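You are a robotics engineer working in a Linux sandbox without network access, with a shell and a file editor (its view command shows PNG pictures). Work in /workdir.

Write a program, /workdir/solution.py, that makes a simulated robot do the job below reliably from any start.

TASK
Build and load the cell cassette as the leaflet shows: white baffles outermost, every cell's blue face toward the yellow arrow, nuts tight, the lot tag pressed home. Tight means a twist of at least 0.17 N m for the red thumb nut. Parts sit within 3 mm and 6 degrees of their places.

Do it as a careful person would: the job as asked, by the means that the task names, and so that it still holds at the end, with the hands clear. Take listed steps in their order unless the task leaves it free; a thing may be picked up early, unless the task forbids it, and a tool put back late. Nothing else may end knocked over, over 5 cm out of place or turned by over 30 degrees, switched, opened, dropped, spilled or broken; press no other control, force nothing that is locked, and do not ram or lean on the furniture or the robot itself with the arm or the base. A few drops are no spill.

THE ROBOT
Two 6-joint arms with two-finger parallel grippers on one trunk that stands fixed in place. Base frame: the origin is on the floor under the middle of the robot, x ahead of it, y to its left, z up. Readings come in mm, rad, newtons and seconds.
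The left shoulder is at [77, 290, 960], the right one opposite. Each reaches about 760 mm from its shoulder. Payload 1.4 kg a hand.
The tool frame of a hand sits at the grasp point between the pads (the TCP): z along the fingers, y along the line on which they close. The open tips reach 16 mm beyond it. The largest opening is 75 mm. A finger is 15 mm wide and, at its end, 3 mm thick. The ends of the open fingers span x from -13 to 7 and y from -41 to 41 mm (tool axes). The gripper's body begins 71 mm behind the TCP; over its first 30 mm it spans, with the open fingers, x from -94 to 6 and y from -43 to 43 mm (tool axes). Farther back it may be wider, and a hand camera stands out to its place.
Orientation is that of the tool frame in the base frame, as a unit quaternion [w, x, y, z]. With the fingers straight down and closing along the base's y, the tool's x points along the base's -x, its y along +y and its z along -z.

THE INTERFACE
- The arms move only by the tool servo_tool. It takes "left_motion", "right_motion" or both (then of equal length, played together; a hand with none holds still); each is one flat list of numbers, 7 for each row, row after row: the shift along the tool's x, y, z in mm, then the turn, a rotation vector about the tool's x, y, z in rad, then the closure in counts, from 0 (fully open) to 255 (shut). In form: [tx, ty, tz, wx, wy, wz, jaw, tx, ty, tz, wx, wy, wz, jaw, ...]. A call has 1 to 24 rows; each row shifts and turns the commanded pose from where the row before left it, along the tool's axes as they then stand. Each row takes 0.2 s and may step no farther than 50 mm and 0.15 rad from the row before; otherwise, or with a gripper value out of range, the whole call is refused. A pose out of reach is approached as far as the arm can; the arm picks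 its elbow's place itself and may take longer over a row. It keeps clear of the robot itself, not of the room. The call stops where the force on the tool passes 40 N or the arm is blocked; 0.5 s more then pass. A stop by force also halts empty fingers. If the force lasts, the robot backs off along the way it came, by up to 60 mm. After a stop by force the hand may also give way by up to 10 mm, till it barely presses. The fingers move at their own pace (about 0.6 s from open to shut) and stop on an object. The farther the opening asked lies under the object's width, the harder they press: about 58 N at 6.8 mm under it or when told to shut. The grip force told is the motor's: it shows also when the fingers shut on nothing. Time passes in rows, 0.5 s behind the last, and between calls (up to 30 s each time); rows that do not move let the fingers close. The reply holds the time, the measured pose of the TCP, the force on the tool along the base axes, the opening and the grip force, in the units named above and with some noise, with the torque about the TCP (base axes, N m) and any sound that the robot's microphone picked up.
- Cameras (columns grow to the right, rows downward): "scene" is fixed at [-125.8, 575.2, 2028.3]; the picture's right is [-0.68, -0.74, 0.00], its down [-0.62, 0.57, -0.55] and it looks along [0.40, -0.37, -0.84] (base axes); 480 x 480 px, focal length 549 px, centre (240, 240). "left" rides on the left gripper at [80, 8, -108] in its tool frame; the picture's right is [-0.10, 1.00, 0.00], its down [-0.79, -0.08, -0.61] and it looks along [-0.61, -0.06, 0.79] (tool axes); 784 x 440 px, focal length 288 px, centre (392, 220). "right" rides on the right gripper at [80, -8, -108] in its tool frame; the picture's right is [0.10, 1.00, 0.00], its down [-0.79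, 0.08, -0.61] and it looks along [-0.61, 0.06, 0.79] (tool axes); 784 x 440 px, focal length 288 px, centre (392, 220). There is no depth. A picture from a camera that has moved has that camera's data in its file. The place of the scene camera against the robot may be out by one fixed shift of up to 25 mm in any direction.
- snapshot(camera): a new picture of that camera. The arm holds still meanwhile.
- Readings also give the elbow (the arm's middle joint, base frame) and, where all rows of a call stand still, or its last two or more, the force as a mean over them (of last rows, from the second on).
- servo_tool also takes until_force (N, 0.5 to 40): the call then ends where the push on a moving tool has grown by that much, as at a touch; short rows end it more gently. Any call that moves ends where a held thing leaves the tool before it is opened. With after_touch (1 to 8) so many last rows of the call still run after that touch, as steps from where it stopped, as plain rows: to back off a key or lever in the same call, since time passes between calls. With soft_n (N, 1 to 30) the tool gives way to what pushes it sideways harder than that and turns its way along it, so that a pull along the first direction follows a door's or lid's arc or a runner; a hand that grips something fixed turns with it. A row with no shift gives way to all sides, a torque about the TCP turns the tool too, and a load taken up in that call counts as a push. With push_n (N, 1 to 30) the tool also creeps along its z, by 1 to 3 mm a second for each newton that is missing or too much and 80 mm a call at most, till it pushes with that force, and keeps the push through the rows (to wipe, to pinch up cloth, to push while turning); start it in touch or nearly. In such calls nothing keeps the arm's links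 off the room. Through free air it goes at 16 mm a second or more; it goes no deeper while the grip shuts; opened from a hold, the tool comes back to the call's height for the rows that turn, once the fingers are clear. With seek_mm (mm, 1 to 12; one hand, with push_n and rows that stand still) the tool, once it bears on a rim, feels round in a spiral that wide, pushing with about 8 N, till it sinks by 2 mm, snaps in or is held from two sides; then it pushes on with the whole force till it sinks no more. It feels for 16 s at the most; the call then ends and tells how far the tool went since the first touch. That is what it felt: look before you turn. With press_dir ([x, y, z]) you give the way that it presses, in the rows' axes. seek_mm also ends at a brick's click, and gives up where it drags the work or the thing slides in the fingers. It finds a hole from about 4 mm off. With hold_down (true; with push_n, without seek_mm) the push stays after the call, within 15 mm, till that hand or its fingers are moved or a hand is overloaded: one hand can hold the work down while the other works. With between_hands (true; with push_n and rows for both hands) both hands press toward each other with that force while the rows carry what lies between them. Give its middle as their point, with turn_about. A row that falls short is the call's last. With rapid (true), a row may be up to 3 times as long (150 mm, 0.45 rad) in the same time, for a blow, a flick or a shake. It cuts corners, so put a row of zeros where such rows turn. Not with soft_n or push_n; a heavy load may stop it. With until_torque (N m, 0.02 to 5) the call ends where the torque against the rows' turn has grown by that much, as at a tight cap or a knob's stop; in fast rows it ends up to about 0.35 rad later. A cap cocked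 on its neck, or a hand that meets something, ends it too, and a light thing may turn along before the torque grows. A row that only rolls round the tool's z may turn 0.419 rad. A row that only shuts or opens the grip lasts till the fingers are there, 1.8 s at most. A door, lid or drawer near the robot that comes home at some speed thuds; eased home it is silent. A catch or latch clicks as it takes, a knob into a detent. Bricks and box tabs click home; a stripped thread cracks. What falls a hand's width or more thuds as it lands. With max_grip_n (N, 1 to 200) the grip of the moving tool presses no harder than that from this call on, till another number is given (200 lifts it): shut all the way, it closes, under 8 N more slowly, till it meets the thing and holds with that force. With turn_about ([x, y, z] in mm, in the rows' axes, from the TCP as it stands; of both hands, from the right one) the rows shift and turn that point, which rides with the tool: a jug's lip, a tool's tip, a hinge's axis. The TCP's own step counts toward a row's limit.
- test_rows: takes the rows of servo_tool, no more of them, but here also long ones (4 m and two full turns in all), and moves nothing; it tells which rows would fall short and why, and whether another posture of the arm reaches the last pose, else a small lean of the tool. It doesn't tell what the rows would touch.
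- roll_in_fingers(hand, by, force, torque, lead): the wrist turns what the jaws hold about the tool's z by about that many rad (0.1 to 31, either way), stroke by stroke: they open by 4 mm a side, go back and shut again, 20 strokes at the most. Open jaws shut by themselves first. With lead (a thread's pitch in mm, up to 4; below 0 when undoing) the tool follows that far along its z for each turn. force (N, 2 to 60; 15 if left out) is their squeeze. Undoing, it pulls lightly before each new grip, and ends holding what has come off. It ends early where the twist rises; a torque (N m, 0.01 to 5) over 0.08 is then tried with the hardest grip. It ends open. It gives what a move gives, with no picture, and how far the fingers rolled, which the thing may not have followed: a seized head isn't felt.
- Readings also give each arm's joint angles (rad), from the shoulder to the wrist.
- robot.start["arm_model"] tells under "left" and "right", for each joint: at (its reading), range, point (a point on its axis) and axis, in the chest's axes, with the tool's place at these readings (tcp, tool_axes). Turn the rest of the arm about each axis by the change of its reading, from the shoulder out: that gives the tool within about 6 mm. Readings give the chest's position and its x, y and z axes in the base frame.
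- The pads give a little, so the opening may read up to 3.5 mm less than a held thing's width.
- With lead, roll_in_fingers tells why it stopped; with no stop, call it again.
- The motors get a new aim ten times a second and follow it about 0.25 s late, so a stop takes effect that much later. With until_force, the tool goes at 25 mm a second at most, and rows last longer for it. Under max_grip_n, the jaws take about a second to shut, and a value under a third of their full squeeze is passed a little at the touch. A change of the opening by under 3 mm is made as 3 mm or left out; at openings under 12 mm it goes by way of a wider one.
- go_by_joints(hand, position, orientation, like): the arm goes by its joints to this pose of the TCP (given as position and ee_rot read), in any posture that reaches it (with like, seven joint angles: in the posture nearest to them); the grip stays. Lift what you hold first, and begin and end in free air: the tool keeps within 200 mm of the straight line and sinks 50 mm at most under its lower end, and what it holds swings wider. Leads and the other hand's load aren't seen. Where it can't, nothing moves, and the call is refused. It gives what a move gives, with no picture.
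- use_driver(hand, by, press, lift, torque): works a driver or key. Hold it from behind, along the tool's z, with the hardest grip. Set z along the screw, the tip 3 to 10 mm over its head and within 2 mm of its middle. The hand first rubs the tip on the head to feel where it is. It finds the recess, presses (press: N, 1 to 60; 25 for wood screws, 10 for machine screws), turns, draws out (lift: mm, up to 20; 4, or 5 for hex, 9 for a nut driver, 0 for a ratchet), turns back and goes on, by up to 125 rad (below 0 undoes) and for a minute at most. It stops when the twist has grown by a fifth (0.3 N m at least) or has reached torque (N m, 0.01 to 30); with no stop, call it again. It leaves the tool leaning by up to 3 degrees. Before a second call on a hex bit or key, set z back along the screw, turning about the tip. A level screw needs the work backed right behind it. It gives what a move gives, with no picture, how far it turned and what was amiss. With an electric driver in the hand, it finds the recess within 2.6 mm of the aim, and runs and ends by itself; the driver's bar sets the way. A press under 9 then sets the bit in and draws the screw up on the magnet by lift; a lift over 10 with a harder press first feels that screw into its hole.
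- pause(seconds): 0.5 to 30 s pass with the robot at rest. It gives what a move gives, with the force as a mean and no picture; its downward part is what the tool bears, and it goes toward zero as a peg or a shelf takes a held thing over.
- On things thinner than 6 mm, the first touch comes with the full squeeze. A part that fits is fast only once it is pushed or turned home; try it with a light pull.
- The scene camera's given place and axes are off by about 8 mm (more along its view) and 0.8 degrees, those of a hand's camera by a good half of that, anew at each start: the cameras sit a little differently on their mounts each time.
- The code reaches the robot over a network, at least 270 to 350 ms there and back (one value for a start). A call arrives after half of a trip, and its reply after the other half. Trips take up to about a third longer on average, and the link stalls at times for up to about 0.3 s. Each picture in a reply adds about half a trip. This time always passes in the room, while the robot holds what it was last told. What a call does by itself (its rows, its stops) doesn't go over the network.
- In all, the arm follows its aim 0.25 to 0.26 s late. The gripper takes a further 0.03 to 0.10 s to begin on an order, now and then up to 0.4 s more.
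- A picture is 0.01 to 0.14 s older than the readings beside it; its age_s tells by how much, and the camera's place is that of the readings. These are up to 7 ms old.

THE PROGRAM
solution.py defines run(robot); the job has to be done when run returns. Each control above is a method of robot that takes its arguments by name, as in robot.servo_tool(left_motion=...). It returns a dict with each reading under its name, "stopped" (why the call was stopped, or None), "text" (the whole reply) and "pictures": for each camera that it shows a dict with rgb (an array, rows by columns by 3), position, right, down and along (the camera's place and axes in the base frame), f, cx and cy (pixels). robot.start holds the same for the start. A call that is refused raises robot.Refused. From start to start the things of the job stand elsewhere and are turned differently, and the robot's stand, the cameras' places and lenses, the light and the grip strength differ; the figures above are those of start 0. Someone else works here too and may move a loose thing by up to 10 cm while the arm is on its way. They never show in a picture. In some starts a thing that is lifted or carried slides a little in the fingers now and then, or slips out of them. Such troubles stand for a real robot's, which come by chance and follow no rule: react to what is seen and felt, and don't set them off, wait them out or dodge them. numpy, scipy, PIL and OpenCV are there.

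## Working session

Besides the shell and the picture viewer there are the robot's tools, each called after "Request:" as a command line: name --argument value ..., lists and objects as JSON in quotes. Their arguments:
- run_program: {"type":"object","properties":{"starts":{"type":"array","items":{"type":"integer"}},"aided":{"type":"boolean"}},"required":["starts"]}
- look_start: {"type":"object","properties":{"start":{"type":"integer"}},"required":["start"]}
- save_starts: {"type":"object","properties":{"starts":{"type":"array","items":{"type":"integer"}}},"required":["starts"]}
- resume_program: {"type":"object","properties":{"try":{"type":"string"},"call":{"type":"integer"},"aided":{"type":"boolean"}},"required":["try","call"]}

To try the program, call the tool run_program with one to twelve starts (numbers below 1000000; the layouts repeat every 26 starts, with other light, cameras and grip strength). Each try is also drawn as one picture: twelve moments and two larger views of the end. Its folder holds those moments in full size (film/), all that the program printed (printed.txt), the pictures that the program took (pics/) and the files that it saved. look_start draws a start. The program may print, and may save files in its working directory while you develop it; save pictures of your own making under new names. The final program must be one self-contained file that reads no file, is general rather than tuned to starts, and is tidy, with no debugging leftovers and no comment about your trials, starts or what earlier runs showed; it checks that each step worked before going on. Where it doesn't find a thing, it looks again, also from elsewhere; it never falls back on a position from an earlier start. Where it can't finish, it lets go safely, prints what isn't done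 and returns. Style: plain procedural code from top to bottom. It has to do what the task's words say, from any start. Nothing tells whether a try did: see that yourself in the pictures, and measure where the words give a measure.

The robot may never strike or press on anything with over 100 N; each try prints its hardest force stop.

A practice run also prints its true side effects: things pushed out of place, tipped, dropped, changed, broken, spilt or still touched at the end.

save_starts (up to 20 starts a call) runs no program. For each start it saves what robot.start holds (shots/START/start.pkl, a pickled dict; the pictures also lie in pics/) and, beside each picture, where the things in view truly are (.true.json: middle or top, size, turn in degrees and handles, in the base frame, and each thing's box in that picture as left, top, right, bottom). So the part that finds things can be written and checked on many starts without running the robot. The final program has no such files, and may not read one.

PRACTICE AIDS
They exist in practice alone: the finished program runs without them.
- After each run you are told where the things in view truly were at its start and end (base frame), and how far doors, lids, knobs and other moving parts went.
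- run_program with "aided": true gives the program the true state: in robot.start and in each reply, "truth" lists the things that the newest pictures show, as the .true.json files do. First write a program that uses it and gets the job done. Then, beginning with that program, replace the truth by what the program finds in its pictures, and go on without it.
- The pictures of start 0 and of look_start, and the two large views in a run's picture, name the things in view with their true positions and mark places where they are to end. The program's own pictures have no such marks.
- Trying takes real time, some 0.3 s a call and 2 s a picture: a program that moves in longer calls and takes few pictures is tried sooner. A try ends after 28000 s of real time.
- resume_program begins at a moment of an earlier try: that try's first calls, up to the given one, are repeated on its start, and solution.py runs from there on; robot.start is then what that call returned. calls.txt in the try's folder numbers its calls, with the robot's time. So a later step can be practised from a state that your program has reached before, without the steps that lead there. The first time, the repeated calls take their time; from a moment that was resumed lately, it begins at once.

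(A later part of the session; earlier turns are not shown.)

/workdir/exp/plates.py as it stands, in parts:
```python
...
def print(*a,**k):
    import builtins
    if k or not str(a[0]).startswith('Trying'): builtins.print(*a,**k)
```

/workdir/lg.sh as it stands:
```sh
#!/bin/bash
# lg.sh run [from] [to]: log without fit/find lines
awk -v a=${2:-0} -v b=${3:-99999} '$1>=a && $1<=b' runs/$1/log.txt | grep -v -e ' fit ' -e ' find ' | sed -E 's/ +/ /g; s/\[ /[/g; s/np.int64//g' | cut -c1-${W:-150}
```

```bash
cd /workdir && cat src/70_skills.py
```

```text
# ---------------------------------------------------------------- taking and placing

def look(robot, hand, *parts, again=False):
    """Takes a picture and brings all that shows in it up to date, these parts with special care.

    Things may have shifted a little, unless this is another look at the same moment. A thing that
    is not where it was is sought nearby. Returns for each thing whether it was seen.
    """
    view = state["view"] = make_view(*picture(robot, hand))
    for name in () if again else lying_about(None):
        loosen_on_table(name, 0.6, 0.3)
        for part in with_contents(name)[1:]:
            loosen(part, spread((0.1, 0.1, 0), 0.05))
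    seen = take_in(view)
    for name in lying_about(None):
        if name in fallen:
            seen.setdefault(name, False)
        elif name in astray or (seen[name] is False and (name in map(root, parts) or in_plain_view(view, name))):
            seen[name] = find(view, name, np.inf if name in astray else 130)
            note("SOUGHT", name, seen[name])
        if seen[name]:
            astray.discard(name)
    seen.update({name: confirm(view, name) for name in {*held.values(), *parts} - set(seen)})
    trace(view, "look")
    return seen


def look_from_side(robot, hand, name):
    """Lets the other hand look at what this one works on, since a camera hardly sees shifts along its line of sight."""
    with contextlib.suppress(LookupError):
        for pose in itertools.islice(side_views(OTHER[hand], name), 2):
            if stride(world(OTHER[hand]), pose) > 1:
                travel(robot, OTHER[hand], pose)
            seen = look(robot, OTHER[hand], name, again=True)[name]
            note("side view", name, norm(middle(name) - world(OTHER[hand] + " eye")[:3, 3]), seen)
            if seen:
                return
    note("NO SIDE VIEW")


def in_plain_view(view, name):
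    eye = world(view["hand"] + " eye")[:3, 3]
    whole = len(exposed(name, eye, [name])["at"])
    return len(visible(view, name)["at"]) > 0.6 * whole and norm(eye - world(name)[:3, 3]) < 330


def examine(robot, name):
    """Takes a close look at a part that was found from afar and works out afresh which way it points.

    If it does not lie flat on the table, it will be sought like a fallen one. Returns whether it is made out.
    """
    if name not in fallen and parent[name] is None:
        astray.add(name)
        if not inspect(robot, name):
            fallen.add(name)
    return name not in astray


def inspect(robot, name, distance=60, tries=3, needed=1):
    """Looks at a thing from up to so many different sides until it has been seen so often. Returns whether it was."""
    for hand, tool in itertools.islice(viewpoints(name, distance), tries):
        travel(robot, hand, tool)
        needed -= bool(look(robot, hand, name)[name])
        if not needed:
            break
    return not needed


def grounded(name):
    """The pose of a part moved straight down or up until it touches the table."""
    return shift(z=TABLE - carry(world(name), shape[name]["skin"])[:, 2].min()) @ world(name)


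def lose(name):
    """Notes that a part has fallen, to somewhere about under its last place."""
    put(name, None, grounded(name))
    astray.add(name)
    fallen.add(name)
    mounted.pop(name, None)


def expect(name, pose, seen):
    """Raises LookupError unless a thing, if it showed in the last look, is about at this pose."""
    if seen[name] is False and parent[name] not in HANDS:
        astray.add(name if seen[root(name)] and name not in done else root(name))
    if seen[name] is False or stride(pose, world(name)) > 45:
        raise LookupError(name + " is not where it was")


def offset(name, pose):
    """The twist from a pose to where a thing is, in the pose's axes."""
    return untwist(inverse(pose) @ world(name))


def back_off(robot, hand):
    tool = world(hand)
    follow(robot, hand, straight(hand, tool, raised(tool)) + straight(hand, raised(tool), stand_off(hand, tool)), 14)


def grip(robot, hand, name, hold, how):
    """Shuts the hand on a thing. Raises LookupError if it has moved or the opening comes out wrong."""
    planned = world(name)

    def aim_anew():
        expect(name, planned, look(robot, hand, name))
        return world(name) @ hold

    closure[hand] = counts(how["jaws"])
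    spoilt.append(planned @ hold)
    travel(robot, hand, stand_off(hand, planned @ hold))
    tool = aim_anew()
    slide(robot, hand, first_in_reach(hand, [raised(tool, z) for z in (30, 22)]), 14)
    arrive(robot, hand, raised(tool), 2.0, 2)
    tool = aim_anew()
    for _ in range(3):
        slide(robot, hand, raised(tool, -how["sink"]), 7)
        miss = norm(offset(hand, raised(tool, -0.8 * how["sink"]))[:3])
        note("at grasp", name, offset(hand, tool) * (1, 1, 1, 57, 57, 57), state["reply"][hand + "_ft_force"])
        if miss < 3:
            break
        learn_droop(hand, 0.6)
    if miss < 7:
        set_jaws(robot, hand, 0, max_grip_n=how["squeeze"])
        note("shut", opening[hand])
    if is_empty(hand) or not -2.5 < opening[hand] - how["width"] < 2:
        set_jaws(robot, hand, how["jaws"])
        back_off(robot, hand)
        if kind(name) in RESTS and parent[name] is None:
            astray.add(name)
        raise LookupError("no grip on " + name)
    spoilt.pop()


def take(robot, hand, name, hold, how):
    """Grips a part and lets it ride on the hand from then on."""
    grip(robot, hand, name, hold, how)
    slip = untwist(inverse(world(hand)) @ world(name) @ hold) * (1, 0, 1, 0, 1, 0)
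    if parent[name] in CONTENTS:
        home[name] = parent[name], local[name]
    put(name, hand, twist(slip) @ inverse(hold), IN_GRIP, world(hand))
    held[hand] = name


def pick(robot, hand, name, hold, how):
    rise = lift(name, how)
    take(robot, hand, name, hold, how)
    slide(robot, hand, raised(world(hand), rise), 7)
    check_hold(robot, hand)
    note("in hand", untwist(local[name] @ hold) * (1, 1, 1, 57, 57, 57))


def pass_on(robot, giver, onward=False, writer=None):
    """Gives what a hand holds to the other. Returns whether that was done."""
    name = held[giver]
    usual, taker = HANDLING[kind(name)], OTHER[giver]
    way = kind(name) not in ROUND and plan_handover(name, as_held(name, usual), onward, writer)
    note("HANDOVER", name, giver, way and (way[2][:3], way[3][:3, 3]))
    if way:
        travel(robot, giver, way[2] @ way[1])
        try:
            take(robot, taker, name, way[3], usual)
        except LookupError:
            if is_empty(giver):
                raise
            set_jaws(robot, taker, usual["jaws"])
            return False
        del held[giver]
        set_jaws(robot, giver, opening[giver] + 15)
        slide(robot, giver, first_in_reach(giver, [world(giver) @ shift(z=-back) for back in (50, 35, 22)]))
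        park(robot, giver)
        check_hold(robot, taker)
        note("in hand", untwist(local[name] @ way[3]) * (1, 1, 1, 57, 57, 57))
    return bool(way)


def is_empty(hand):
    return opening[hand] < 1.2


def check_hold(robot, hand, *goals):
    """Looks at what a hand holds and returns whether it is made out.

    Raises LookupError if it is lost, or if where it should go has moved.
    """
    if is_empty(hand):
        raise LookupError(held[hand] + " has slipped out")
    before = [world(name) for name in goals]
    seen = look(robot, hand, *goals)
    note("POOR HOLD", held[hand]) if not seen[held[hand]] else 0
    for name, pose in zip(goals, before):
        expect(name, pose, seen)
    return seen[held[hand]]


def release(robot, hand, holder, pose):
    """Opens the hand on a thing that should now have this pose in that holder. Returns whether it is seen."""
    name = held.pop(hand)
    bear(robot, hand)
    set_jaws(robot, hand, opening[hand] + 15)
    put(name, holder, pose, spread(1.0, 0.7) * (holder is not None))
    if holder is None:
        loosen_on_table(name, 4, 4)
    back_off(robot, hand)
    if look(robot, hand, name)[name] or inspect(robot, name):
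        return True
    lose(name)
    return False


def set_down(robot, hand, spot):
    name = held[hand]
    travel(robot, hand, ABOVE @ spot @ inverse(local[name]))
    check_hold(robot, hand)
    arrive(robot, hand, shift(z=10) @ spot @ inverse(local[name]), 1.5, 2)
    slide(robot, hand, shift(z=-3) @ spot @ inverse(local[name]), 4)
    rest(robot, hand)
    release(robot, hand, None, spot)


def misses(name, seat):
    """How far each tip of a thing is from its place in a seat on the base, in the seat's axes."""
    tips = HANDLING[kind(name)]["tips"]
    return carry(inverse(world("base") @ seat) @ world(name), tips) - tips


def height(name, seat):
    return misses(name, seat)[:, 2].max()


def is_down(name, seat):
    z = misses(name, seat)[:, 2] - HANDLING[kind(name)]["depth"]
    return z.mean() < 2.5 and z.max() < 5


def over(name, seat, z):
    """The tool pose that holds a thing this high over its seat."""
    return world("base") @ shift(z=z) @ seat @ inverse(local[name])


def line_up(robot, hand, name, seat):
    """Brings the held thing just over its seat. Returns whether it is seen to be near enough."""
    how = HANDLING[kind(name)]
    for allowed in (1.1, 1.4, 2.5):
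        arrive(robot, hand, over(name, seat, how["entry"] + 3.5), how["slack"].min(), 3)
        check_hold(robot, hand)
        note("hover", name, misses(name, seat).ravel())
        if norm(misses(name, seat)[:, :2] / how["slack"]).max() < allowed:
            return True
    return False


def jiggle(robot, hand, name, seat, size):
    """Sways a thing that has caught round its seat, under a light push."""
    t, level = np.linspace(0, 2 * math.pi, 60), height(name, seat) - 3.5
    sway = np.c_[np.sin(2 * t), np.sin(3 * t), np.sin(5 * t) / 200] * size
    poses = [over(name, seat @ shift(x, y) @ turn(Z, yaw), level) for x, y, yaw in sway]
    follow(robot, hand, joints_in_reach(hand, poses), 5)
    note("jiggled", name, misses(name, seat).ravel())


def lower(robot, hand, name, seat):
    """Lets the held thing down into its seat step by step, jiggling it where it catches. Returns whether it is down."""
    how, sizes = HANDLING[kind(name)], [5.0, 3.5, 2.5]
    while True:
        goal = max(height(name, seat) - 11, how["depth"] - 4)
        slide(robot, hand, over(name, seat, goal), 5)
        if goal < how["depth"] or height(name, seat) > goal + 5:
            rest(robot, hand)
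            check_hold(robot, hand)
            note("down", name, misses(name, seat).ravel(), state["reply"][hand + "_ft_force"])
            if is_down(name, seat):
                return True
            if height(name, seat) > goal + 4:
                if not sizes:
                    return False
                if len(sizes) < 3:
                    look_from_side(robot, hand, name)
                jiggle(robot, hand, name, seat, sizes.pop())


def push(robot, hand, forces):
    """Pushes straight down, harder and harder, until something snaps or the arm can do no more. Returns the former."""
    heard.clear()
    with contextlib.suppress(LookupError):
        for force in forces:
            bear(robot, hand, (0, 0, -force))
            note("push", force, state["reply"][hand + "_ft_force"], heard)
            if "snap" in " ".join(heard):
                break
    bear(robot, hand, (0, 0, -3))
    state["snapped"] = "snap" in " ".join(heard)
    return state["snapped"]


def resists_pull(robot, hand):
    bear(robot, hand)
    before = world(hand)
    slide(robot, hand, shift(z=8) @ before, 4)
    rest(robot, hand)
    note("pull", (world(hand) - before)[:3, 3], state["reply"][hand + "_ft_force"])
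    return (world(hand) - before)[2, 3] < 2.5


def push_in(robot, hand, name, seat):
    """Dips the held tag into its hole and pushes it home, or at least far enough for it to stand."""
    slide(robot, hand, over(name, seat, HANDLING["tag"]["depth"] - 1), 3)
    rest(robot, hand)
    check_hold(robot, hand)
    note("dipped", misses(name, seat).ravel(), state["reply"][hand + "_ft_force"])
    if norm(misses(name, seat)[0, :2]) > 1.8 and height(name, seat) > 8.8:
        return False
    for forces in ((7, 15), (15, 21, 26)):
        if push(robot, hand, forces):
            return True
        loosen(name, IN_GRIP, world(hand))
        loosen(hand, spread(1.5, 0.3))
        check_hold(robot, hand)
        look_from_side(robot, hand, name)
        note("pushed", forces, misses(name, seat).ravel())
        if height(name, seat) > 9.6:
            return False
        if height(name, seat) < 5.5 or norm(misses(name, seat)[0, :2]) > 3.5:
            break
        if len(forces) == 2 and height(name, seat) > 6.5:
            jiggle(robot, hand, name, seat, 3.0)
    return height(name, seat) < 6.2 and norm(misses(name, seat)[0, :2]) < 6 or resists_pull(robot, hand)


def insert(robot, hand, name, seat):
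    """Puts the held part into its seat. Returns whether it went in; if not, it is still held.

    How far along the pads the small tag sits is hard to see, so later tries aim a little to either side.
    """
    def clear():
        return first_in_reach(hand, [over(name, seat, HANDLING[kind(name)]["entry"] + z) for z in (14, 10, 6)])

    travel(robot, hand, clear())
    for tries, aside in enumerate((0, 0, 2.2, -2.2, 4.4, -4.4, 6.6, -6.6) if name == "tag" else (0,) * 4):
        loosen(name, 0.6 * IN_GRIP, world(hand))
        if check_hold(robot, hand, "base") is False and tries and name != "tag":
            break
        look_from_side(robot, hand, name)
        goal = shift(*aside * np.cross(UP, (inverse(world("base")) @ world(hand))[:3, 1])) @ seat
        if line_up(robot, hand, name, goal) and (push_in if name == "tag" else lower)(robot, hand, name, goal):
            return True
        slide(robot, hand, shift(z=(clear() - world(hand))[2, 3]) @ world(hand))
        learn_droop(hand)
    spoilt.append(over(name, seat, HANDLING[kind(name)]["depth"]))
    return False


def has_toppled():
    """Whether the last picture shows yellow round the tag's hole that a standing tag does not explain."""
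    view = state["view"]
    yellow = (view["maps"][8 + COLOURS.index("yellow")] == 0) & ~taken_pixels(view, set(shape) - {"tag"})
    spots = carry(inverse(world("base")), table_points(view, np.argwhere(yellow)[:, ::-1], TABLE + 16))
    note("stray", (norm(spots[:, :2] - TAG_HOLE) < 35).sum())
    return (norm(spots[:, :2] - TAG_HOLE) < 35).sum() >= 20


def in_seat(name, seat):
    """Whether a part is seen in its seat. Those that can only catch far above it need not be measured closely."""
    miss, upright = misses(name, seat), (inverse(seat) @ local[name])[2, 2] > math.cos(5 * DEG)
    note("IN SEAT", name, miss.ravel(), upright)
    allowed = 2.4 if kind(name) in ("comb", *ROUND) else 4.4
    return upright and abs(miss[:, :2]).max() < allowed and not (name == "tag" and has_toppled()) \
        and -5 < height(name, seat) < HANDLING[kind(name)]["depth"] + allowed


def press_home(robot):
    """Takes the standing tag from above and presses it down until it snaps or is seen to be home."""
    for force in (30, 34, 36):
        way = None if state["snapped"] else plan_press()
        if way is None:
            break
        hand = way[1]
        grip(robot, hand, "tag", way[2], TAG_PRESS)
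        push(robot, hand, force * np.array([0.4, 0.65, 0.85, 1, 1]))
        bear(robot, hand)
        set_jaws(robot, hand, TAG_PRESS["jaws"])
        put("tag", "base", shift(z=1) @ mounted["tag"], spread((0.25, 0.25, 3), 0.5))
        back_off(robot, hand)
        seen = look(robot, hand, "tag")["tag"] or inspect(robot, "tag")
        look_from_side(robot, hand, "tag")
        note("PRESSED", seen, state["snapped"], misses("tag", mounted["tag"]))
        if seen and force > 30 and height("tag", mounted["tag"]) < 0.9 and in_seat("tag", mounted["tag"]):
            return True
    return state["snapped"]


def twisting(hand):
    return state["reply"][hand + "_moment"][2]


def wrench(robot, hand):
    """Twists the firmly gripped nut on in small steps while it resists. Returns whether it has come tight.

    The joints' friction adds about 0.04 N m to the moment that is read.
    """
    before, moments, peak = world(hand), [], 0.0
    for lead in range(600, 1100, 25):
        bear(robot, hand, torque=(0, 0, -lead))
        moments.append(twisting(hand))
        note("wrench", lead, heading(before @ inverse(world(hand))) / DEG, moments[-1], opening[hand])
        if len(moments) > 2:
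            peak = max(peak, np.mean(moments[-3:]))
            if not max(0.1, peak - 0.06) < np.mean(moments[-3:]) < 0.29 or heading(before @ inverse(world(hand))) > 0.8:
                break
    bear(robot, hand)
    return peak > 0.25


def run_down(robot, hand, tools):
    """Turns the lightly gripped nut along these tool poses. Returns whether it began to resist."""
    for piece in np.array_split(tools, 3):
        with contextlib.suppress(LookupError):
            follow(robot, hand, joints_for(hand, piece), 40)
        note("stroke", opening[hand], offset(hand, piece[-1])[:3], twisting(hand))
        if twisting(hand) > 0.1 or state["reply"]["stopped"]:
            return True
    return False


def tighten(robot, name, hand, holds):
    """Runs a nut down in strokes with a grip so light that it slips at the end, then twists it tight."""
    seat, jaws, firm = mounted[name], HANDLING["nut"]["jaws"], False

    def tools():
        return world("base") @ shift(z=height(name, seat)) @ seat @ holds

    park(robot, OTHER[hand])
    closure[hand] = counts(jaws)
    travel(robot, hand, ABOVE @ tools()[0])
    expect(name, world(name), look(robot, hand, name))
    slide(robot, hand, tools()[0], 7)
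    for _ in range(1200 // len(holds)):
        put(name, "base", shift(z=height(name, seat)) @ seat, spread((0.15, 0.15, 0.5), 0.2))
        if look(robot, hand, name)["base"] is False or stride(world(hand), tools()[0]) > 25:
            break
        if norm(offset(hand, tools()[0])[:3]) > 1.5:
            arrive(robot, hand, tools()[0], 1.5, 2)
        note("NUT", name, height(name, seat), firm)
        set_jaws(robot, hand, 0, max_grip_n=200 if firm else 9)
        gripped = 22 < opening[hand] < 26.5
        tight = gripped and firm and wrench(robot, hand)
        firm = gripped and not firm and (run_down(robot, hand, tools()) or height(name, seat) < 0.6) \
            and height(name, seat) < 3
        set_jaws(robot, hand, jaws)
        if tight or not gripped:
            back_off(robot, hand)
            return tight
        stop = np.argmin([stride(tool, world(hand)) for tool in tools()])
        follow(robot, hand, joints_for(hand, tools()[stop::-1]), 40)
        learn_droop(hand, 0.5)
    back_off(robot, hand)
    return False
```

```bash
cd /workdir && export OMP_NUM_THREADS=1 OPENBLAS_NUM_THREADS=1; ls runs/039_start171/pics | tail -30; C=2 S=620 python dev/show.py 039_start171:152 039_start171:159 039_start171:164 039_start171:166 039_start171:168 039_start171:170; cat dev/show.py
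```

```text
164_left.json
164_left.png
169_left.json
169_left.png
172_right.json
172_right.png
175_right.json
175_right.png
178_left.json
178_left.png
180_left.json
180_left.png
183_left.json
183_left.png
191_left.json
191_left.png
196_left.json
196_left.png
199_left.json
199_left.png
201_right.json
201_right.png
203_right.json
203_right.png
208_left.json
208_left.png
211_left.json
211_left.png
223_left.json
223_left.png
[152, 159, 164, 166, 168, 170]
"""show.py run:call ... (or run:a-b) -> v/a.png : overlays"""
import sys,glob,os
from PIL import Image
fs=[]
for a in sys.argv[1:]:
    if ':' in a: r,a=a.split(':')
    have=sorted(int(f[-8:-4]) for f in glob.glob(f'runs/{r}/ov_*.jpg'))
    if '-' in a: lo,hi=map(int,a.split('-')); fs+=[(r,k) for k in have if lo<=k<=hi]
    else: fs.append((r,min(have,key=lambda k:abs(k-int(a)))))
c=min(int(os.environ.get('C',2)),len(fs)); w=int(os.environ.get('S',1560//c)); h=w*440//784
W=Image.new('RGB',(c*w,h*((len(fs)+c-1)//c)))
for i,(r,k) in enumerate(fs): W.paste(Image.open(f'runs/{r}/ov_{k:04d}.jpg').resize((w,h),Image.LANCZOS),((i%c)*w,(i//c)*h))
W.save('v/a.png'); print([k for r,k in fs])
```

View /workdir/runs/039_start171/film.png

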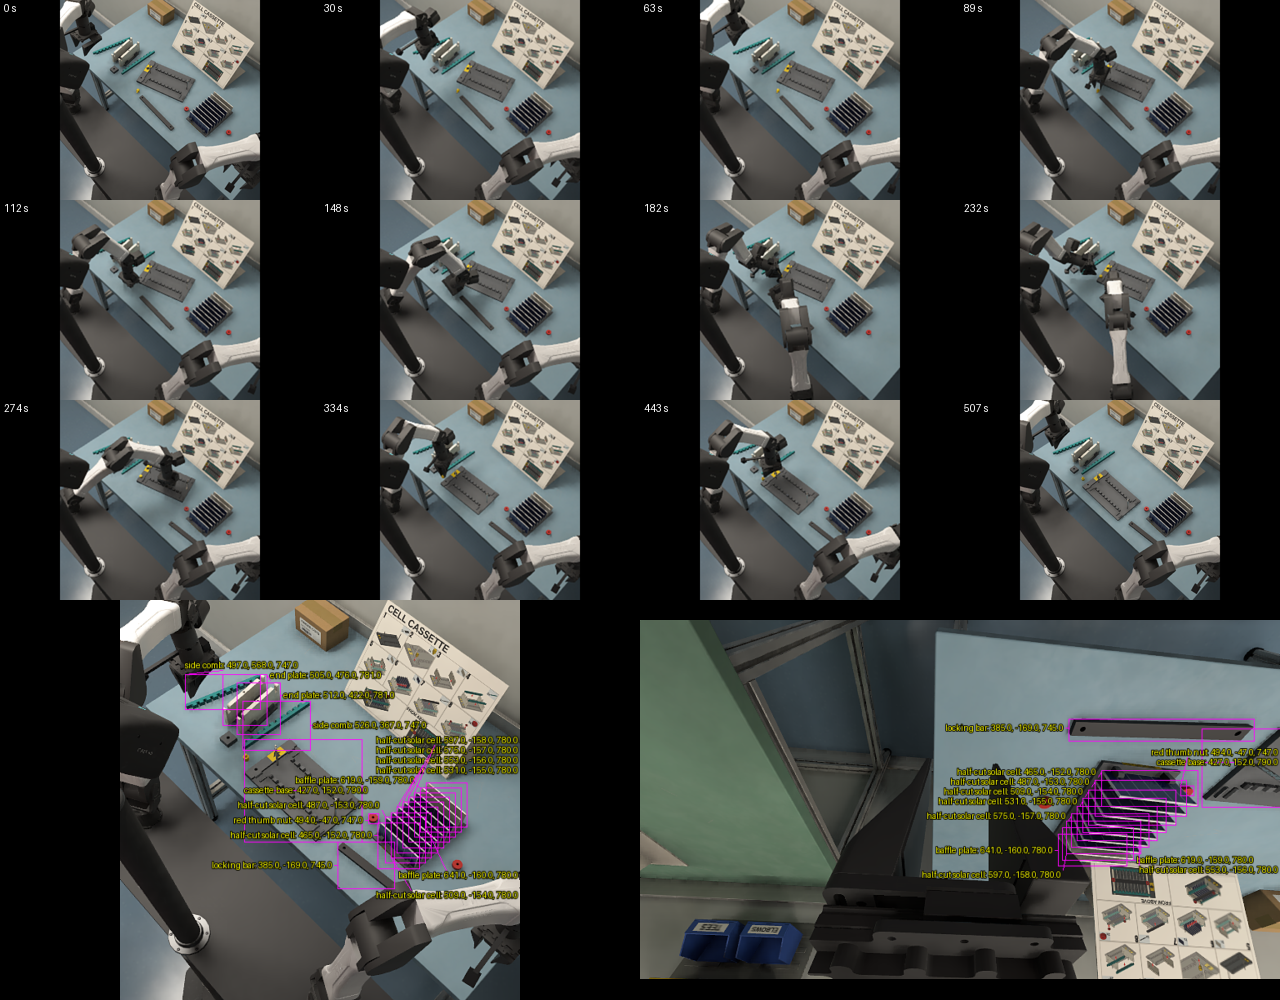

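View /workdir/v/a.png

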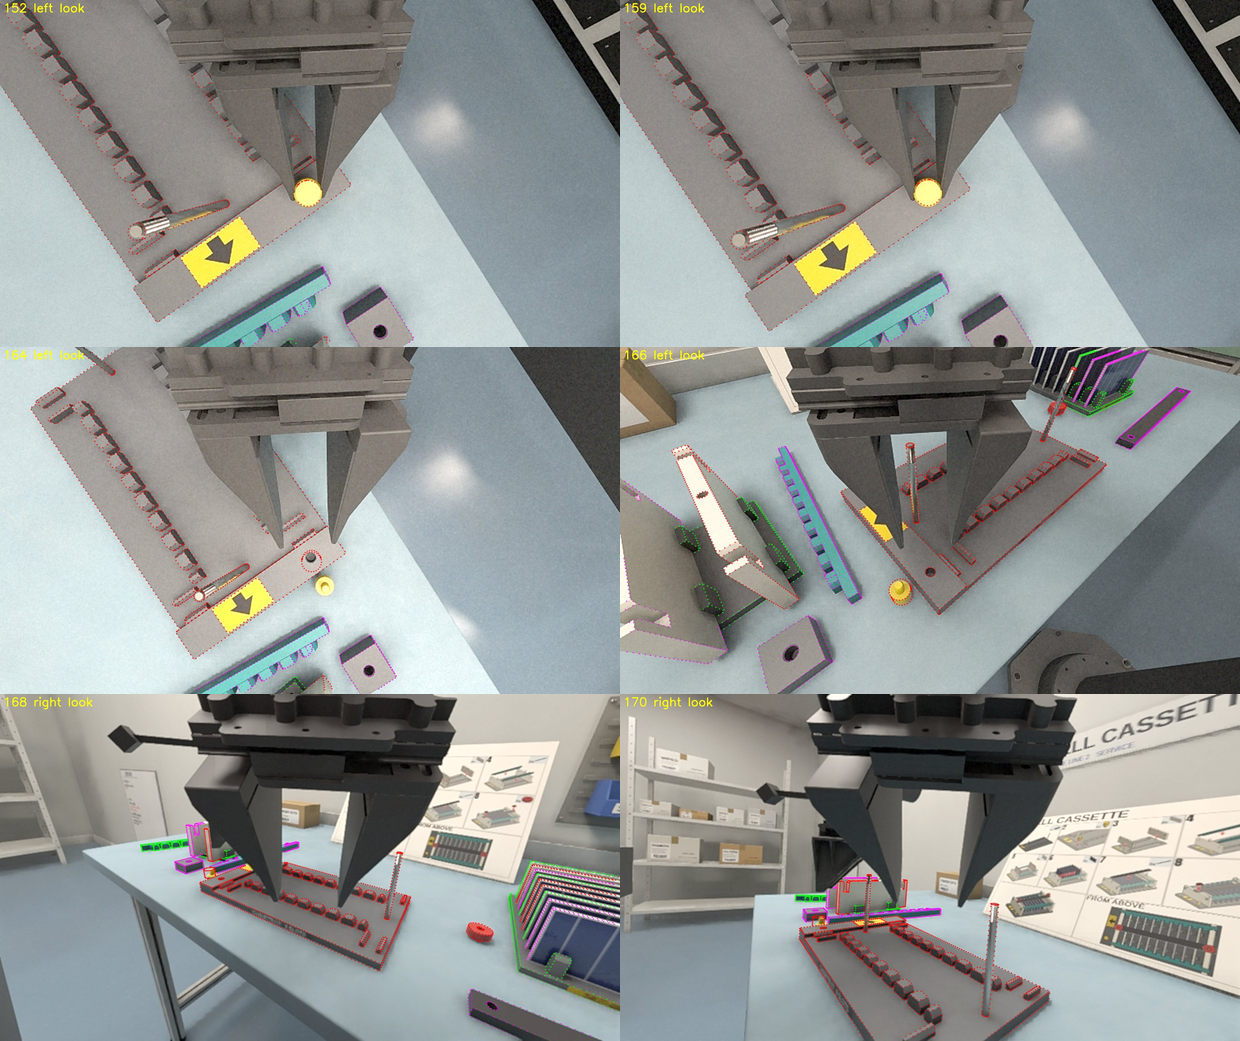

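```bash
cd /workdir && for r in 039_start169 039_start170; do echo == $r; W=130 ./lg.sh $r | grep -E "TROUBLE|STOPOVER|RAKE|HANDOVER|FOUND|DRAGGED|CLEARED|TRANSFER|PRESSED" | cut -c1-110 | head -75; done
```

```text
== 039_start169
22 67.3 STOPOVER tag left [314.19 -121.22] 0
51 131.7 TRANSFER tag right [-141.3 -55.3 16. ] [-0.21 0.5 -0.84]
242 413.2 PRESSED True True [[-0.13 -0.19 -0.28]]
246 432.2 RAKE comb 2 bar left [506.99 238.7 903.42] [0.72 0.07 -0.69] [427.14 230.66] [607.26 154.34]
257 463.7 HANDOVER bar left (array([[-0.2 , -0.76, -0.62, 396.41],
288 517.7 HANDOVER bar right (array([[-0.33, -0.83, -0.45, 508.7 ],
303 554.0 RAKE comb 2 bar left [510. 161.32 903.44] [0.69 0.23 -0.69] [455.56 142.86] [598.38 148.03]
311 575.8 RAKED comb 2 True [598.38 148.03]
311 575.8 HANDOVER bar left (array([[-0.19, -0.65, -0.74, 501.45],
369 688.9 RAKE comb 2 None left [653.22 257.23 757.85] [0.61 -0.4 -0.69] [581.62 270.3 ] [609.46 176.61]
378 711.9 RAKED comb 2 False [591.34 169.03]
378 711.9 TRANSFER end plate 2 left [-114. 0. 10.] [0.17 0.04 -0.98]
418 785.9 TRANSFER end plate 1 left [114. 0. 10.] [0.49 0.1 -0.87]
461 863.6 TRANSFER comb 1 left [0. 66.5 54. ] [-0.17 0.03 -0.98]
487 918.7 TRANSFER comb 2 left [0. -66.5 54. ] [0.07 -0.33 -0.94]
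518 978.1 STOPOVER bar left [423.11 565.19] 0
561 1083.7 DRAGGED rack [3.2 4.05 -0. -0.03 -0. 1.91] [1.59 0.19 -1.36 0.49 0.75 1.17]
561 1083.7 TRANSFER baffle 1 right [88. 0. 10.] [0.07 0.49 -0.87]
621 1190.1 STOPOVER nut 1 left [288.53 350.36] 0
644 1246.8 STOPOVER nut 2 right [319.92 -335.64] 0
689 1334.1 DRAGGED base [-1.61 5.74 -0.13 -0.05 -0.05 1.13] [0.92 -0.89 -0.66 -0.77 -0.3 0.47]
689 1334.1 TRANSFER baffle 2 right [-88. 0. 10.] [0.07 0.5 -0.87]
756 1458.3 TRANSFER cell 5 right [66. 0. 10.] [0.03 0.17 -0.98]
792 1536.3 TRANSFER cell 6 right [22. 0. 10.] [0.05 0.34 -0.94]
842 1617.7 TRANSFER cell 2 right [44. 0. 10.] [0.05 0.34 -0.94]
896 1708.3 TRANSFER cell 1 right [0. 0. 10.] [0.05 0.34 -0.94]
938 1776.2 TRANSFER cell 3 right [-22. 0. 10.] [0.05 0.34 -0.94]
980 1850.1 TRANSFER cell 4 right [-44. 0. 10.] [0.07 0.49 -0.87]
1026 1921.8 TRANSFER cell 7 right [-66. 0. 10.] [0.07 0.5 -0.87]
1092 2034.6 DRAGGED rack [1.55 1.38 -0.01 -0. -0. -0.05] [-0.23 0.92 -1.79 -0.44 0.38 -0.15]
1092 2034.6 TRANSFER bar left [0. 0. 76.] [0.17 0.02 -0.98]
1122 2090.5 TRANSFER nut 1 left [-114. 0. 86.] [-0. -0. -1.]
1134 2119.6 TROUBLE stopped in row 9 (left hand): the held thing left the tool; the commanded pose is now the 
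1143 2148.3 FOUND nut 1 [291.03 239.53 745.93] [-0.08 0.01 1. ]
1143 2148.3 TRANSFER nut 1 left [-114. 0. 86.] [0.08 0.06 -1. ]
1335 2584.2 TRANSFER nut 2 right [114. 0. 86.] [0.07 -0.16 -0.98]
== 039_start170
24 93.8 RAKE tag bar left [632.73 166.82 903.42] [0.7 -0.17 -0.69] [550.42 186.59] [685.17 154.22]
34 118.4 HANDOVER bar right (array([[-0.41, -0.75, -0.52, 499.28],
50 157.5 RAKE tag bar left [629.38 154.87 903.25] [0.72 -0.11 -0.69] [536.62 168.32] [674.82 148.28]
57 178.7 RAKED tag True [674.82 148.28]
57 178.7 HANDOVER bar left (array([[-0.14, -0.95, -0.28, 428.42],
90 256.9 RAKE tag bar left [549.19 126.95 903.42] [0.71 0.14 -0.69] [504.33 117.84] [640.14 145.44]
99 275.5 HANDOVER bar right (array([[-0.31, -0.81, -0.49, 498.45],
107 300.6 TROUBLE no way to fetch bar
124 341.1 RAKE tag bar left [551.12 122.42 903.42] [0.7 0.17 -0.69] [511.11 112.68] [645.76 145.46]
133 359.8 HANDOVER bar right (array([[0.56, 0.81, -0.16, 510.82],
148 401.9 RAKE tag bar left [546.69 142.28 904.62] [0.73 0.06 -0.69] [503.44 138.71] [642.55 150.19]
155 421.0 RAKED tag True [642.55 150.19]
155 421.0 HANDOVER bar left (array([[0.15, 0.83, -0.53, 443.8 ],
190 504.4 RAKE tag bar right [561.04 61.33 903.42] [0.5 0.53 -0.69] [479.17 -26.12] [573.88 75.05]
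200 528.0 HANDOVER bar right (array([[0.06, 0.95, -0.29, 497.15],
215 570.9 HANDOVER bar left (array([[-0.37, 0.76, -0.53, 481.67],
229 605.6 RAKE tag bar right [560.86 59.6 903.1 ] [0.49 0.53 -0.69] [486.2 -21.47] [581.12 81.6 ]
239 634.0 RAKED tag False [629.37 86.48]
239 634.0 HANDOVER bar right (array([[-0.41, 0.83, -0.38, 483.76],
266 699.0 STOPOVER tag left [389.56 378.08] 0
290 750.4 TRANSFER tag left [-141.3 -55.3 16. ] [0.06 -0.54 -0.84]
336 844.7 TRANSFER end plate 1 left [-114. 0. 10.] [0.71 0. -0.71]
377 927.0 STOPOVER comb 2 right [576.76 -505.11] 0
399 981.0 STOPOVER nut 1 right [386.11 -469.05] 0
421 1026.1 STOPOVER nut 2 right [390.89 -402.74] 0
441 1066.5 TROUBLE no place for bar
487 1149.9 DRAGGED base [-4.94 -3.79 0.01 0.04 0.01 -2.4 ] [0.01 0.05 0.44 1.25 -0.79 -1.23]
487 1149.9 TRANSFER end plate 2 left [114. 0. 10.] [0.77 0. -0.64]
542 1267.2 TRANSFER comb 2 right [0. -66.5 54. ] [0.75 0.17 -0.64]
579 1343.3 STOPOVER comb 1 left [380.09 121.65] 0
599 1383.2 TRANSFER comb 1 right [0. 66.5 54. ] [-0.01 0.5 -0.87]
632 1450.0 TRANSFER baffle 2 right [-88. 0. 10.] [0.22 -0.67 -0.7 ]
701 1597.2 STOPOVER bar right [382.51 -222.16] 0
754 1699.8 DRAGGED base [1.92 0.48 -0.06 0.06 0.01 -0.22] [1.34 -0.65 -0.49 1.36 -0.21 -1.23]
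754 1699.8 STOPOVER nut 2 right [381.85 49.17] 0
796 1793.1 DRAGGED rack [-3.6 3.45 0.06 -0.05 0.05 -2.35] [0.15 4.32 -2.22 0.14 -0.83 -1.88]
796 1793.1 TRANSFER baffle 1 right [88. 0. 10.] [0.24 -0.44 -0.87]
830 1859.3 TRANSFER cell 4 right [-66. 0. 10.] [0.17 -0.3 -0.94]
860 1924.8 TRANSFER cell 1 right [-44. 0. 10.] [0.17 -0.31 -0.94]
889 1980.4 TRANSFER cell 3 right [-22. 0. 10.] [0.17 -0.3 -0.94]
920 2044.0 TRANSFER cell 5 right [0. 0. 10.] [0.17 -0.3 -0.94]
952 2102.6 TRANSFER cell 2 right [22. 0. 10.] [0.17 -0.3 -0.94]
983 2159.3 TRANSFER cell 7 right [44. 0. 10.] [0.17 -0.3 -0.94]
1017 2224.4 TRANSFER cell 6 right [66. 0. 10.] [0.24 -0.44 -0.86]
1069 2328.1 DRAGGED rack [2.78 2.19 0.09 -0.04 -0.03 0.37] [-0.42 -1.68 -0.19 -0.25 0.53 -0.02]
1069 2328.1 TRANSFER bar right [0. 0. 76.] [0. 0.34 -0.94]
1101 2391.4 TRANSFER nut 1 right [-114. 0. 86.] [0.13 0.12 -0.98]
1322 2896.9 TRANSFER nut 2 left [114. 0. 86.] [-0.03 -0.34 -0.94]
```

```bash
cd /workdir && for r in runs/038_* runs/039_*; do echo -n "$r snap:"; grep -c -i "push.*snap" $r/log.txt | tr '\n' ' '; grep -E "wrench" $r/log.txt | awk '{print $4,$6}' | python -c "
import sys
L=[l.split() for l in sys.stdin]
out=[];cur=[]
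for a,b in L:
    if a=='600' and cur: out.append(cur);cur=[]
    cur.append(float(b))
if cur: out.append(cur)
print([round(max(sum(c[i:i+3])/3 for i in range(max(1,len(c)-2))),2) for c in out])"; done; cat dev/st.py; grep -n "state = \|^state" src/*.py
```

```text
runs/038_start140 snap:0 [0.32, 0.3]
runs/038_start141 snap:1 []
runs/038_start142 snap:1 [0.3, 0.07, 0.0, 0.04, 0.0, -0.01, 0.06, 0.01, 0.01, 0.01, 0.02, 0.0, 0.38]
runs/038_start143 snap:1 [0.3, 0.3]
runs/038_start144 snap:1 []
runs/038_start145 snap:1 [0.29, 0.31]
runs/038_start146 snap:1 [0.03, 0.3, 0.31]
runs/038_start147 snap:1 [0.3, 0.31]
runs/038_start148 snap:1 [0.03, 0.29, 0.32]
runs/038_start149 snap:1 [0.33, 0.3]
runs/038_start150 snap:1 [0.3, 0.05, 0.31]
runs/038_start151 snap:1 [0.32, 0.31]
runs/039_start152 snap:1 [0.05, 0.32, 0.03, 0.31]
runs/039_start153 snap:1 [0.31, 0.31, 0.29]
runs/039_start166 snap:0 [0.03, 0.31, 0.29]
runs/039_start167 snap:1 [0.29, 0.29]
runs/039_start169 snap:1 [0.32, 0.3]
runs/039_start170 snap:0 [0.02, 0.3, 0.29]
runs/039_start171 snap:0 []
runs/039_start172 snap:1 [0.29, 0.29]
runs/039_start173 snap:0 [0.3, 0.33]
runs/039_start174 snap:1 [0.31, 0.09, 0.3]
runs/039_start175 snap:1 [0.32, 0.04, 0.29]
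runs/039_start177 snap:1 [0.02, 0.3, 0.29]
import glob,pickle,gzip,sys,time,os,json
_src=''.join(open(f).read() for f in sorted(glob.glob('/workdir/src/*.py')))
exec(compile(_src,'src','exec'))
_h=open('/workdir/dev/hooks.py').read()
exec(_h[_h.index('_EXTRA'):_h.index('def checkpoint')]); exec(open('/workdir/dev/lib.py').read().split('\n',2)[2])
def cp(run,label):
    _load(pickle.load(open(sorted(glob.glob(f'/workdir/runs/{run}/cp_*_{label}.pkl'))[-1],'rb')))
    state.setdefault('rack',world('rack'))
    if 'table' not in state:
        c=np.concatenate([footprint(n,world(n)) for n in THINGS]); state['table']=c.min(0),c.max(0)
_J={}
def rgb_of(run,pic):
    if run not in _J: _J[run]=[(f,json.load(open(f))) for f in sorted(glob.glob(f'/workdir/runs/{run}/pics/*t.json'))]
    f=min(_J[run],key=lambda fj:norm(np.array(fj[1]['position'])-pic['position'])+100*norm(np.array(fj[1]['along'])-pic['along']))[0]
    return cv2.imread(f[:-4]+'png')[...,::-1].copy()
def st(run,call):
    f=glob.glob(f'/workdir/runs/{run}/st_{call:04d}_*.gz')[0]; d=pickle.load(gzip.open(f)); _load(d); h,w=d['args']
    pic=dict(d['pic']); pic['rgb']=rgb_of(run,pic); v=make_view(h,pic,w); v['rgb']=pic['rgb']; return v
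def where(n):
    m=level(n,world(n)); return (*m[:2,3].round().astype(int).tolist(),round(heading(m)/DEG))
src/30_belief.py:5:parent, local, shape, place_in_state = {}, {}, {}, {}
src/30_belief.py:8:state = {"cov": np.zeros((0, 0)), "leaflet": [], "snapped": False, "reserve": 0.15, "tag reserve": 0.12}
```

```bash
cd /workdir && for r in 038_start140 039_start166 039_start170 039_start173; do echo == $r; W=170 ./lg.sh $r | grep -E "push|PRESSED|IN SEAT tag|dipped|pull|TRANSFER tag" | tail -16; grep -i -n "snap" runs/$r/calls.txt | head -3; done; cat src/50_motion.py
```

```text
== 038_start140
69 175.8 TRANSFER tag left [-141.3 -55.3 16. ] [0.11 -0.53 -0.84]
89 223.8 dipped [-0.28 0.4 8.76] [-0.4, 0.6, 1.7]
91 228.6 push 7 [-0.7, 1.3, 7.7] []
93 232.2 push 15 [0.9, -0.4, 16.5] []
96 236.1 pushed (7, 15) [-0.44 0.36 4.23]
101 244.2 IN SEAT tag [0.09 0.39 4.17] True
101 244.2 IN SEAT tag [0.09 0.39 4.17] True
112 274.1 push 12.0 [0.5, 1.1, 14.0] []
114 277.2 push 19.5 [-0.9, -1.5, 21.3] []
124 294.7 PRESSED True True [[-0.12 0.23 -0.54]]
4:4 8.4 s snapshot
6:6 25.1 s snapshot
8:8 30.7 s snapshot
== 039_start166
69 184.1 TRANSFER tag left [-141.3 -55.3 16. ] [0.12 -0.53 -0.84]
95 246.7 dipped [0.33 0.25 8.94] [-0.6, 0.2, 0.7]
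97 252.3 push 7 [0.8, -0.5, 6.5] []
105 265.0 IN SEAT tag [0.23 0.48 -0.17] True
105 265.0 IN SEAT tag [0.23 0.48 -0.17] True
4:4 10.3 s snapshot
6:6 17.1 s snapshot
8:8 30.7 s snapshot
== 039_start170
290 750.4 TRANSFER tag left [-141.3 -55.3 16. ] [0.06 -0.54 -0.84]
316 810.6 dipped [2.09 -3.35 10.77] [-1.5, 0.4, 0.8]
326 827.8 dipped [-0.01 0.25 8.76] [-1.0, 0.6, 2.0]
328 832.5 push 7 [1.4, 0.3, 7.2] []
336 844.7 IN SEAT tag [0.64 0.22 1.35] True
336 844.7 IN SEAT tag [0.64 0.22 1.35] True
4:4 10.3 s snapshot
6:6 17.0 s snapshot
8:8 30.9 s snapshot
== 039_start173
46 115.5 TRANSFER tag left [-141.3 -55.3 16. ] [0.39 -0.42 -0.82]
76 186.8 dipped [-0.07 -0.24 8.99] [-0.2, 0.9, 2.1]
78 191.7 push 7 [0.4, 0.4, 6.4] []
80 195.5 push 15 [-0.5, 0.0, 14.9] []
87 207.3 pushed (7, 15) [-0.78 0.11 4.34]
92 215.4 IN SEAT tag [-0. -0.17 4.99] True
92 215.4 IN SEAT tag [-0. -0.17 4.99] True
105 245.7 push 12.0 [-1.2, -0.2, 13.3] []
107 249.2 push 19.5 [0.3, -1.0, 21.3] []
117 267.6 PRESSED True True [[-0.1 -0.11 -0.37]]
4:4 7.5 s snapshot
6:6 20.7 s snapshot
8:8 25.7 s snapshot


# ---------------------------------------------------------------- moving the arms

PLAY = np.array([5.5, 13, 6, 6, 8, 6]) / 1000
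DROOP_LIMIT = np.array([30, 50, 80, 60, 40, 40]) / 1000
STIFFNESS = np.array([80, 80, 80, 10, 10, 10]) * 1000.0
aim, meant, taut, droop, closure, opening, held = {}, {}, {}, {}, {}, {}, {}
heard = []


def read_pose(reply, hand):
    w, x, y, z = reply[hand + "_ee_rot"]
    return frame(Rotation.from_quat([x, y, z, w]).as_matrix(), reply[hand + "_position"])


def read(reply):
    state["reply"] = reply
    heard.extend(line for line in reply["text"].splitlines() if line.startswith("heard"))
    for hand in HANDS:
        set_joints(hand, backward(hand, read_pose(reply, hand)))
        opening[hand] = reply[hand + "_grip_width"]
        set_opening(hand, opening[hand])


def lose_aim(hand):
    """Takes the commanded pose to be where the hand is, as after a stop."""
    aim[hand], meant[hand] = forward(hand, joints[hand]), joints[hand]
    taut[hand], droop[hand] = np.zeros(6), np.zeros(6)


def stride(a, b):
    """The length of a step between two poses, a turn counting as an arc of 300 mm radius."""
    step = untwist(inverse(a) @ b)
    return max(norm(step[:3]), 300 * norm(step[3:]))


def between(a, b, count):
    """Poses on the straight way from a to b, ending with b."""
    step = untwist(inverse(a) @ b)
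    return [a @ twist(step * (k + 1) / count) for k in range(count)]


def send(robot, hand, poses, **options):
    """Plays commanded poses. Raises LookupError if the hand meets something or loses what it holds."""
    rows = []
    for goal in poses:
        for pose in between(aim[hand], goal, int(stride(aim[hand], goal) / 44) + 1):
            rows += untwist(inverse(aim[hand]) @ pose).tolist() + [closure[hand]]
            aim[hand] = pose
    for first in range(0, len(rows), 24 * 7):
        read(robot.servo_tool(**{hand + "_motion": rows[first:first + 24 * 7]}, **options))
        short = "out of reach" in state["reply"]["text"] and stride(aim[hand], forward(hand, joints[hand])) > 25
        if short or state["reply"]["stopped"]:
            lose_aim(hand)
            raise LookupError(state["reply"]["stopped"] or "out of reach")


def rest(robot, hand):
    send(robot, hand, [aim[hand]])


def densified(way, step=0.03):
    pieces = [np.linspace(a, b, int(abs(b - a).max() / step) + 2)[1:] for a, b in zip(way, way[1:])]
    return np.concatenate([way[:1]] + pieces)


def led(hand, q):
    """The pose to command for these joints: each is led by its friction play, the way it moves."""
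    moves = (q - meant[hand]) * taut[hand] > 0
    moves |= abs(q - meant[hand]) > 0.002
    taut[hand], meant[hand] = np.where(moves, np.sign(q - meant[hand]), taut[hand]), np.where(moves, q, meant[hand])
    return forward(hand, meant[hand] + taut[hand] * PLAY + droop[hand])


def joints_in_reach(hand, tool):
    """The joints for one or many poses of the TCP. Raises LookupError if the arm cannot take them all."""
    q = joints_for(hand, np.array(tool))
    if leeway(q).min() < min(-0.06, leeway(meant[hand]) - 0.01):
        raise LookupError("out of reach")
    return q


def follow(robot, hand, path, pace=26.0):
    """Moves a hand along a joint path, easing in and out, at most pace mm a row."""
    way = densified(np.array([meant[hand], *path]))
    tools = [forward(hand, q) for q in way]
    steps = [stride(a, b) for a, b in zip(tools, tools[1:])]
    length = np.cumsum(np.r_[0, np.maximum(steps, 200 * abs(np.diff(way, axis=0)).max(1)) + 1e-9])
    progress = np.cumsum([0.4] + [1] * math.ceil(length[-1] / pace) + [0.4])
    rows = [np.interp(progress / progress[-1] * length[-1], length, column) for column in way.T]
    send(robot, hand, [led(hand, q) for q in np.transpose(rows)])


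def straight(hand, start, end):
    """The joint path that takes the TCP along a straight line between two true poses."""
    return list(joints_in_reach(hand, between(start, end, int(stride(start, end) / 10) + 1)))


def slide(robot, hand, pose, pace=10.0):
    follow(robot, hand, straight(hand, true_tool(hand, meant[hand]) @ local[hand], pose), pace)


def learn_droop(hand, share=1.0):
    """What the joints miss in free air is made up for in the next move. Returns what is too large for that."""
    miss = untwist(inverse(forward(hand, joints[hand])) @ forward(hand, meant[hand]))
    miss[3:] -= miss[3:].clip(-0.002, 0.002) / 2
    wanted = droop[hand] + share * (backward(hand, forward(hand, joints[hand]) @ twist(miss)) - joints[hand])
    droop[hand] = wanted.clip(-DROOP_LIMIT, DROOP_LIMIT)
    return wanted - droop[hand]


def arrive(robot, hand, pose, within=0.5, tries=4):
    """Comes to a pose from a short run-up above it, so that friction acts on each joint as before.

    This is repeated until the readings say that the TCP is there.
    """
    end = joints_in_reach(hand, pose)
    run_up = end - joints_for(hand, shift(z=8) @ pose)
    run_up = np.where(run_up < 0, -1, 1) * abs(run_up).clip(0.012, 0.04)
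    for _ in range(tries):
        back = [led(hand, q) for q in np.linspace(meant[hand], end - run_up, 3)[1:]]
        send(robot, hand, back + [led(hand, end - run_up * k) for k in (1, 0.7, 0.4, 0.15, 0, 0)])
        learn_droop(hand, 0.6)
        miss = untwist(inverse(world(hand)) @ pose)
        note("arrive", hand, miss * (1, 1, 1, 1e3, 1e3, 1e3))
        if norm(miss[:3]) < within and norm(miss[3:]) < within / 150 + 0.003:
            return


def wind_up(hand, force, torque):
    """By how much the soft joints must be led for the TCP to exert this force and torque (N mm)."""
    tool = true_tool(hand, joints[hand])
    slopes = [untwist(inverse(tool) @ true_tool(hand, joints[hand] + e)) / 1e-4 for e in np.eye(6) * 1e-4]
    return slopes @ (np.array([force, torque]) @ tool[:3, :3]).ravel() / STIFFNESS


def bear(robot, hand, force=(0, 0, 0), torque=(0, 0, 0)):
    """Lets the hand exert a force and torque where it stands; with neither, it goes slack.

    If much of the force is missing afterwards, the robot has let go of the command.
    """
    lead = wind_up(hand, force, torque)
    share = 0.36 / max(0.36, abs(lead).max())
    follow(robot, hand, [joints[hand] + share * lead], 10)
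    rest(robot, hand)
    if norm(state["reply"][hand + "_ft_force"]) < share * norm(force) - 13:
        lose_aim(hand)
        raise LookupError("the arm gave way")


def counts(width):
    return float(np.clip(255 * (1 - width / 75), 0, 255))


def set_jaws(robot, hand, width, **options):
    closure[hand] = counts(width)
    send(robot, hand, [aim[hand]] * 2, **options)


# ---------------------------------------------------------------- keeping clear

CHEST = np.array([[(-200, -490, 775), (175, 490, 865)], [(-20, 225, 850), (140, 375, 1060)],
                  [(-20, -375, 850), (140, -225, 1060)]], float)


def obstacle(pose, boxes):
    return inverse(pose), boxes, boxes.min((0, 1)) - 25, boxes.max((0, 1)) + 25


def obstacles(hand, ignored=()):
    """All that a hand must not run into: the things, the robot's chest and the leaflet."""
    room = [obstacle(world(name), shape[name]["boxes"]) for name in shape
            if hand not in lineage(name) and name not in ignored]
    return room + state["leaflet"] + [obstacle(np.eye(4), CHEST)]


def hand_points(hand, width, parts):
    """Points on these parts of a hand at this opening, in the tool's frame."""
    set_opening(hand, width)
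    points = [carry(inverse(world(hand)) @ world(name), shape[name]["skin"]) for name in parts]
    set_opening(hand, opening[hand])
    return np.concatenate(points)


def gap(points, room):
    """The least distance of the points from the table and the obstacles, up to 25 mm."""
    least = min(25.0, points[:, 2].min() - TABLE)
    mean = (points.min(0) + points.max(0)) / 2
    radius = norm(points.max(0) - mean)
    for back, boxes, low, high in room:
        centre = carry(back, mean)
        if norm(centre - centre.clip(low, high)) < radius:
            near = carry(back, points)
            near = near[((near > low) & (near < high)).all(1), None]
            if len(near):
                least = min(least, norm(near - near.clip(boxes[:, 0], boxes[:, 1])).min())
    return least


def level_ways(hand, start, end):
    """Joint paths that go straight up, level across and straight down, the lowest first."""
    first, last = (true_tool(hand, q) @ local[hand] for q in (start, end))
    for z in max(first[2, 3], last[2, 3]) + np.arange(0, 91, 15):
        a, b = (shift(z=z - pose[2, 3]) @ pose for pose in (first, last))
        turning = np.linspace(*joints_for(hand, np.array([a, b])), 12)
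        over_things = [frame((true_tool(hand, q) @ local[hand])[:3, :3], at)
                       for q, at in zip(turning, np.linspace(a[:3, 3], b[:3, 3], 12))]
        way = joints_for(hand, np.array(between(first, a, 4) + over_things + between(b, last, 4)))
        if leeway(way).min() > min(0.02, leeway(start), leeway(end)) - 0.02:
            yield list(way)


def arched_ways(start, end):
    for rise, fold in ((0.08, 0), (0.16, 0), (0.1, 0.4), (0.27, 0), (0.22, 0.4), (0.4, 0.2), (0.3, 0.8)):
        arch = np.array([0, -rise - fold * 0.55, fold, rise - fold * 0.45, 0, 0])
        yield [(q + arch).clip(np.minimum(LOWEST, q), np.maximum(HIGHEST, q)) for q in (start, end)] + [end]


def route(hand, end):
    """The first of some joint paths that keeps clear of the room, else the clearest. A part is carried low."""
    start, room = joints[hand], obstacles(hand)
    points = hand_points(hand, opening[hand], family(hand))
    ends = [true_tool(hand, q) for q in (start, end)]
    gaps = [gap(carry(pose, points), room) for pose in ends]
    best = -np.inf, None
    for way in itertools.chain([[end]], level_ways(hand, start, end) if hand in held else (), arched_ways(start, end)):
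        spare = 0.0
        for q in densified(np.array([start] + way), 0.05):
            pose = true_tool(hand, q)
            needed = min([18.0] + [g - 2 + 0.2 * norm(pose[:3, 3] - e[:3, 3]) for g, e in zip(gaps, ends)])
            spare = min(spare, gap(carry(pose, points), room) - needed)
            if spare <= best[0]:
                break
        if spare > best[0]:
            best = spare, way
        if spare == 0:
            break
    note("route", hand, len(best[1]), best[0], max(true_tool(hand, q)[2, 3] for q in densified(np.array([start] + best[1])))) if best[0] < 0 or hand in held else 0
    return best[1]


def elbow_room(hand, q):
    """How far, seen from above, an arm at these joints stays from the other arm."""
    lines = []
    for arm, at in ((hand, q), (OTHER[hand], joints[OTHER[hand]])):
        wrist, *ends = carry(forward(arm, at), [(-44, 0, -166), (0, 0, 0), (70, 0, -110)])[:, :2]
        lines.append(np.r_[np.linspace((60, 300 * SIDE[arm]), wrist, 10), ends])
    return norm(lines[0][:, None] - lines[1]).min()


def mirrored(hand, x, y, z, azimuth, lean):
    return tool_at(x, y * SIDE[hand], z, azimuth * SIDE[hand] * DEG, lean * DEG)


def park(robot, hand):
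    """Takes a hand out to its own side, unless it is there."""
    pose = mirrored(hand, 330, 460, 970, 0, 5)
    if stride(world(hand), pose) > 60:
        follow(robot, hand, route(hand, joints_for(hand, pose)))


def needs_room(hand, end):
    """Whether the other arm is in the way of a move to these joints."""
    return min(elbow_room(hand, q) for q in np.linspace(joints[hand], end, 8)) < 170


def travel(robot, hand, pose):
    """Takes a hand to a pose in free air; an empty other hand makes way. A large miss there is put down to the aim."""
    end = joints_in_reach(hand, pose)
    if needs_room(hand, end) and OTHER[hand] not in held:
        park(robot, OTHER[hand])
    follow(robot, hand, route(hand, end))
    aim[hand] = forward(hand, backward(hand, aim[hand]) - learn_droop(hand))
```

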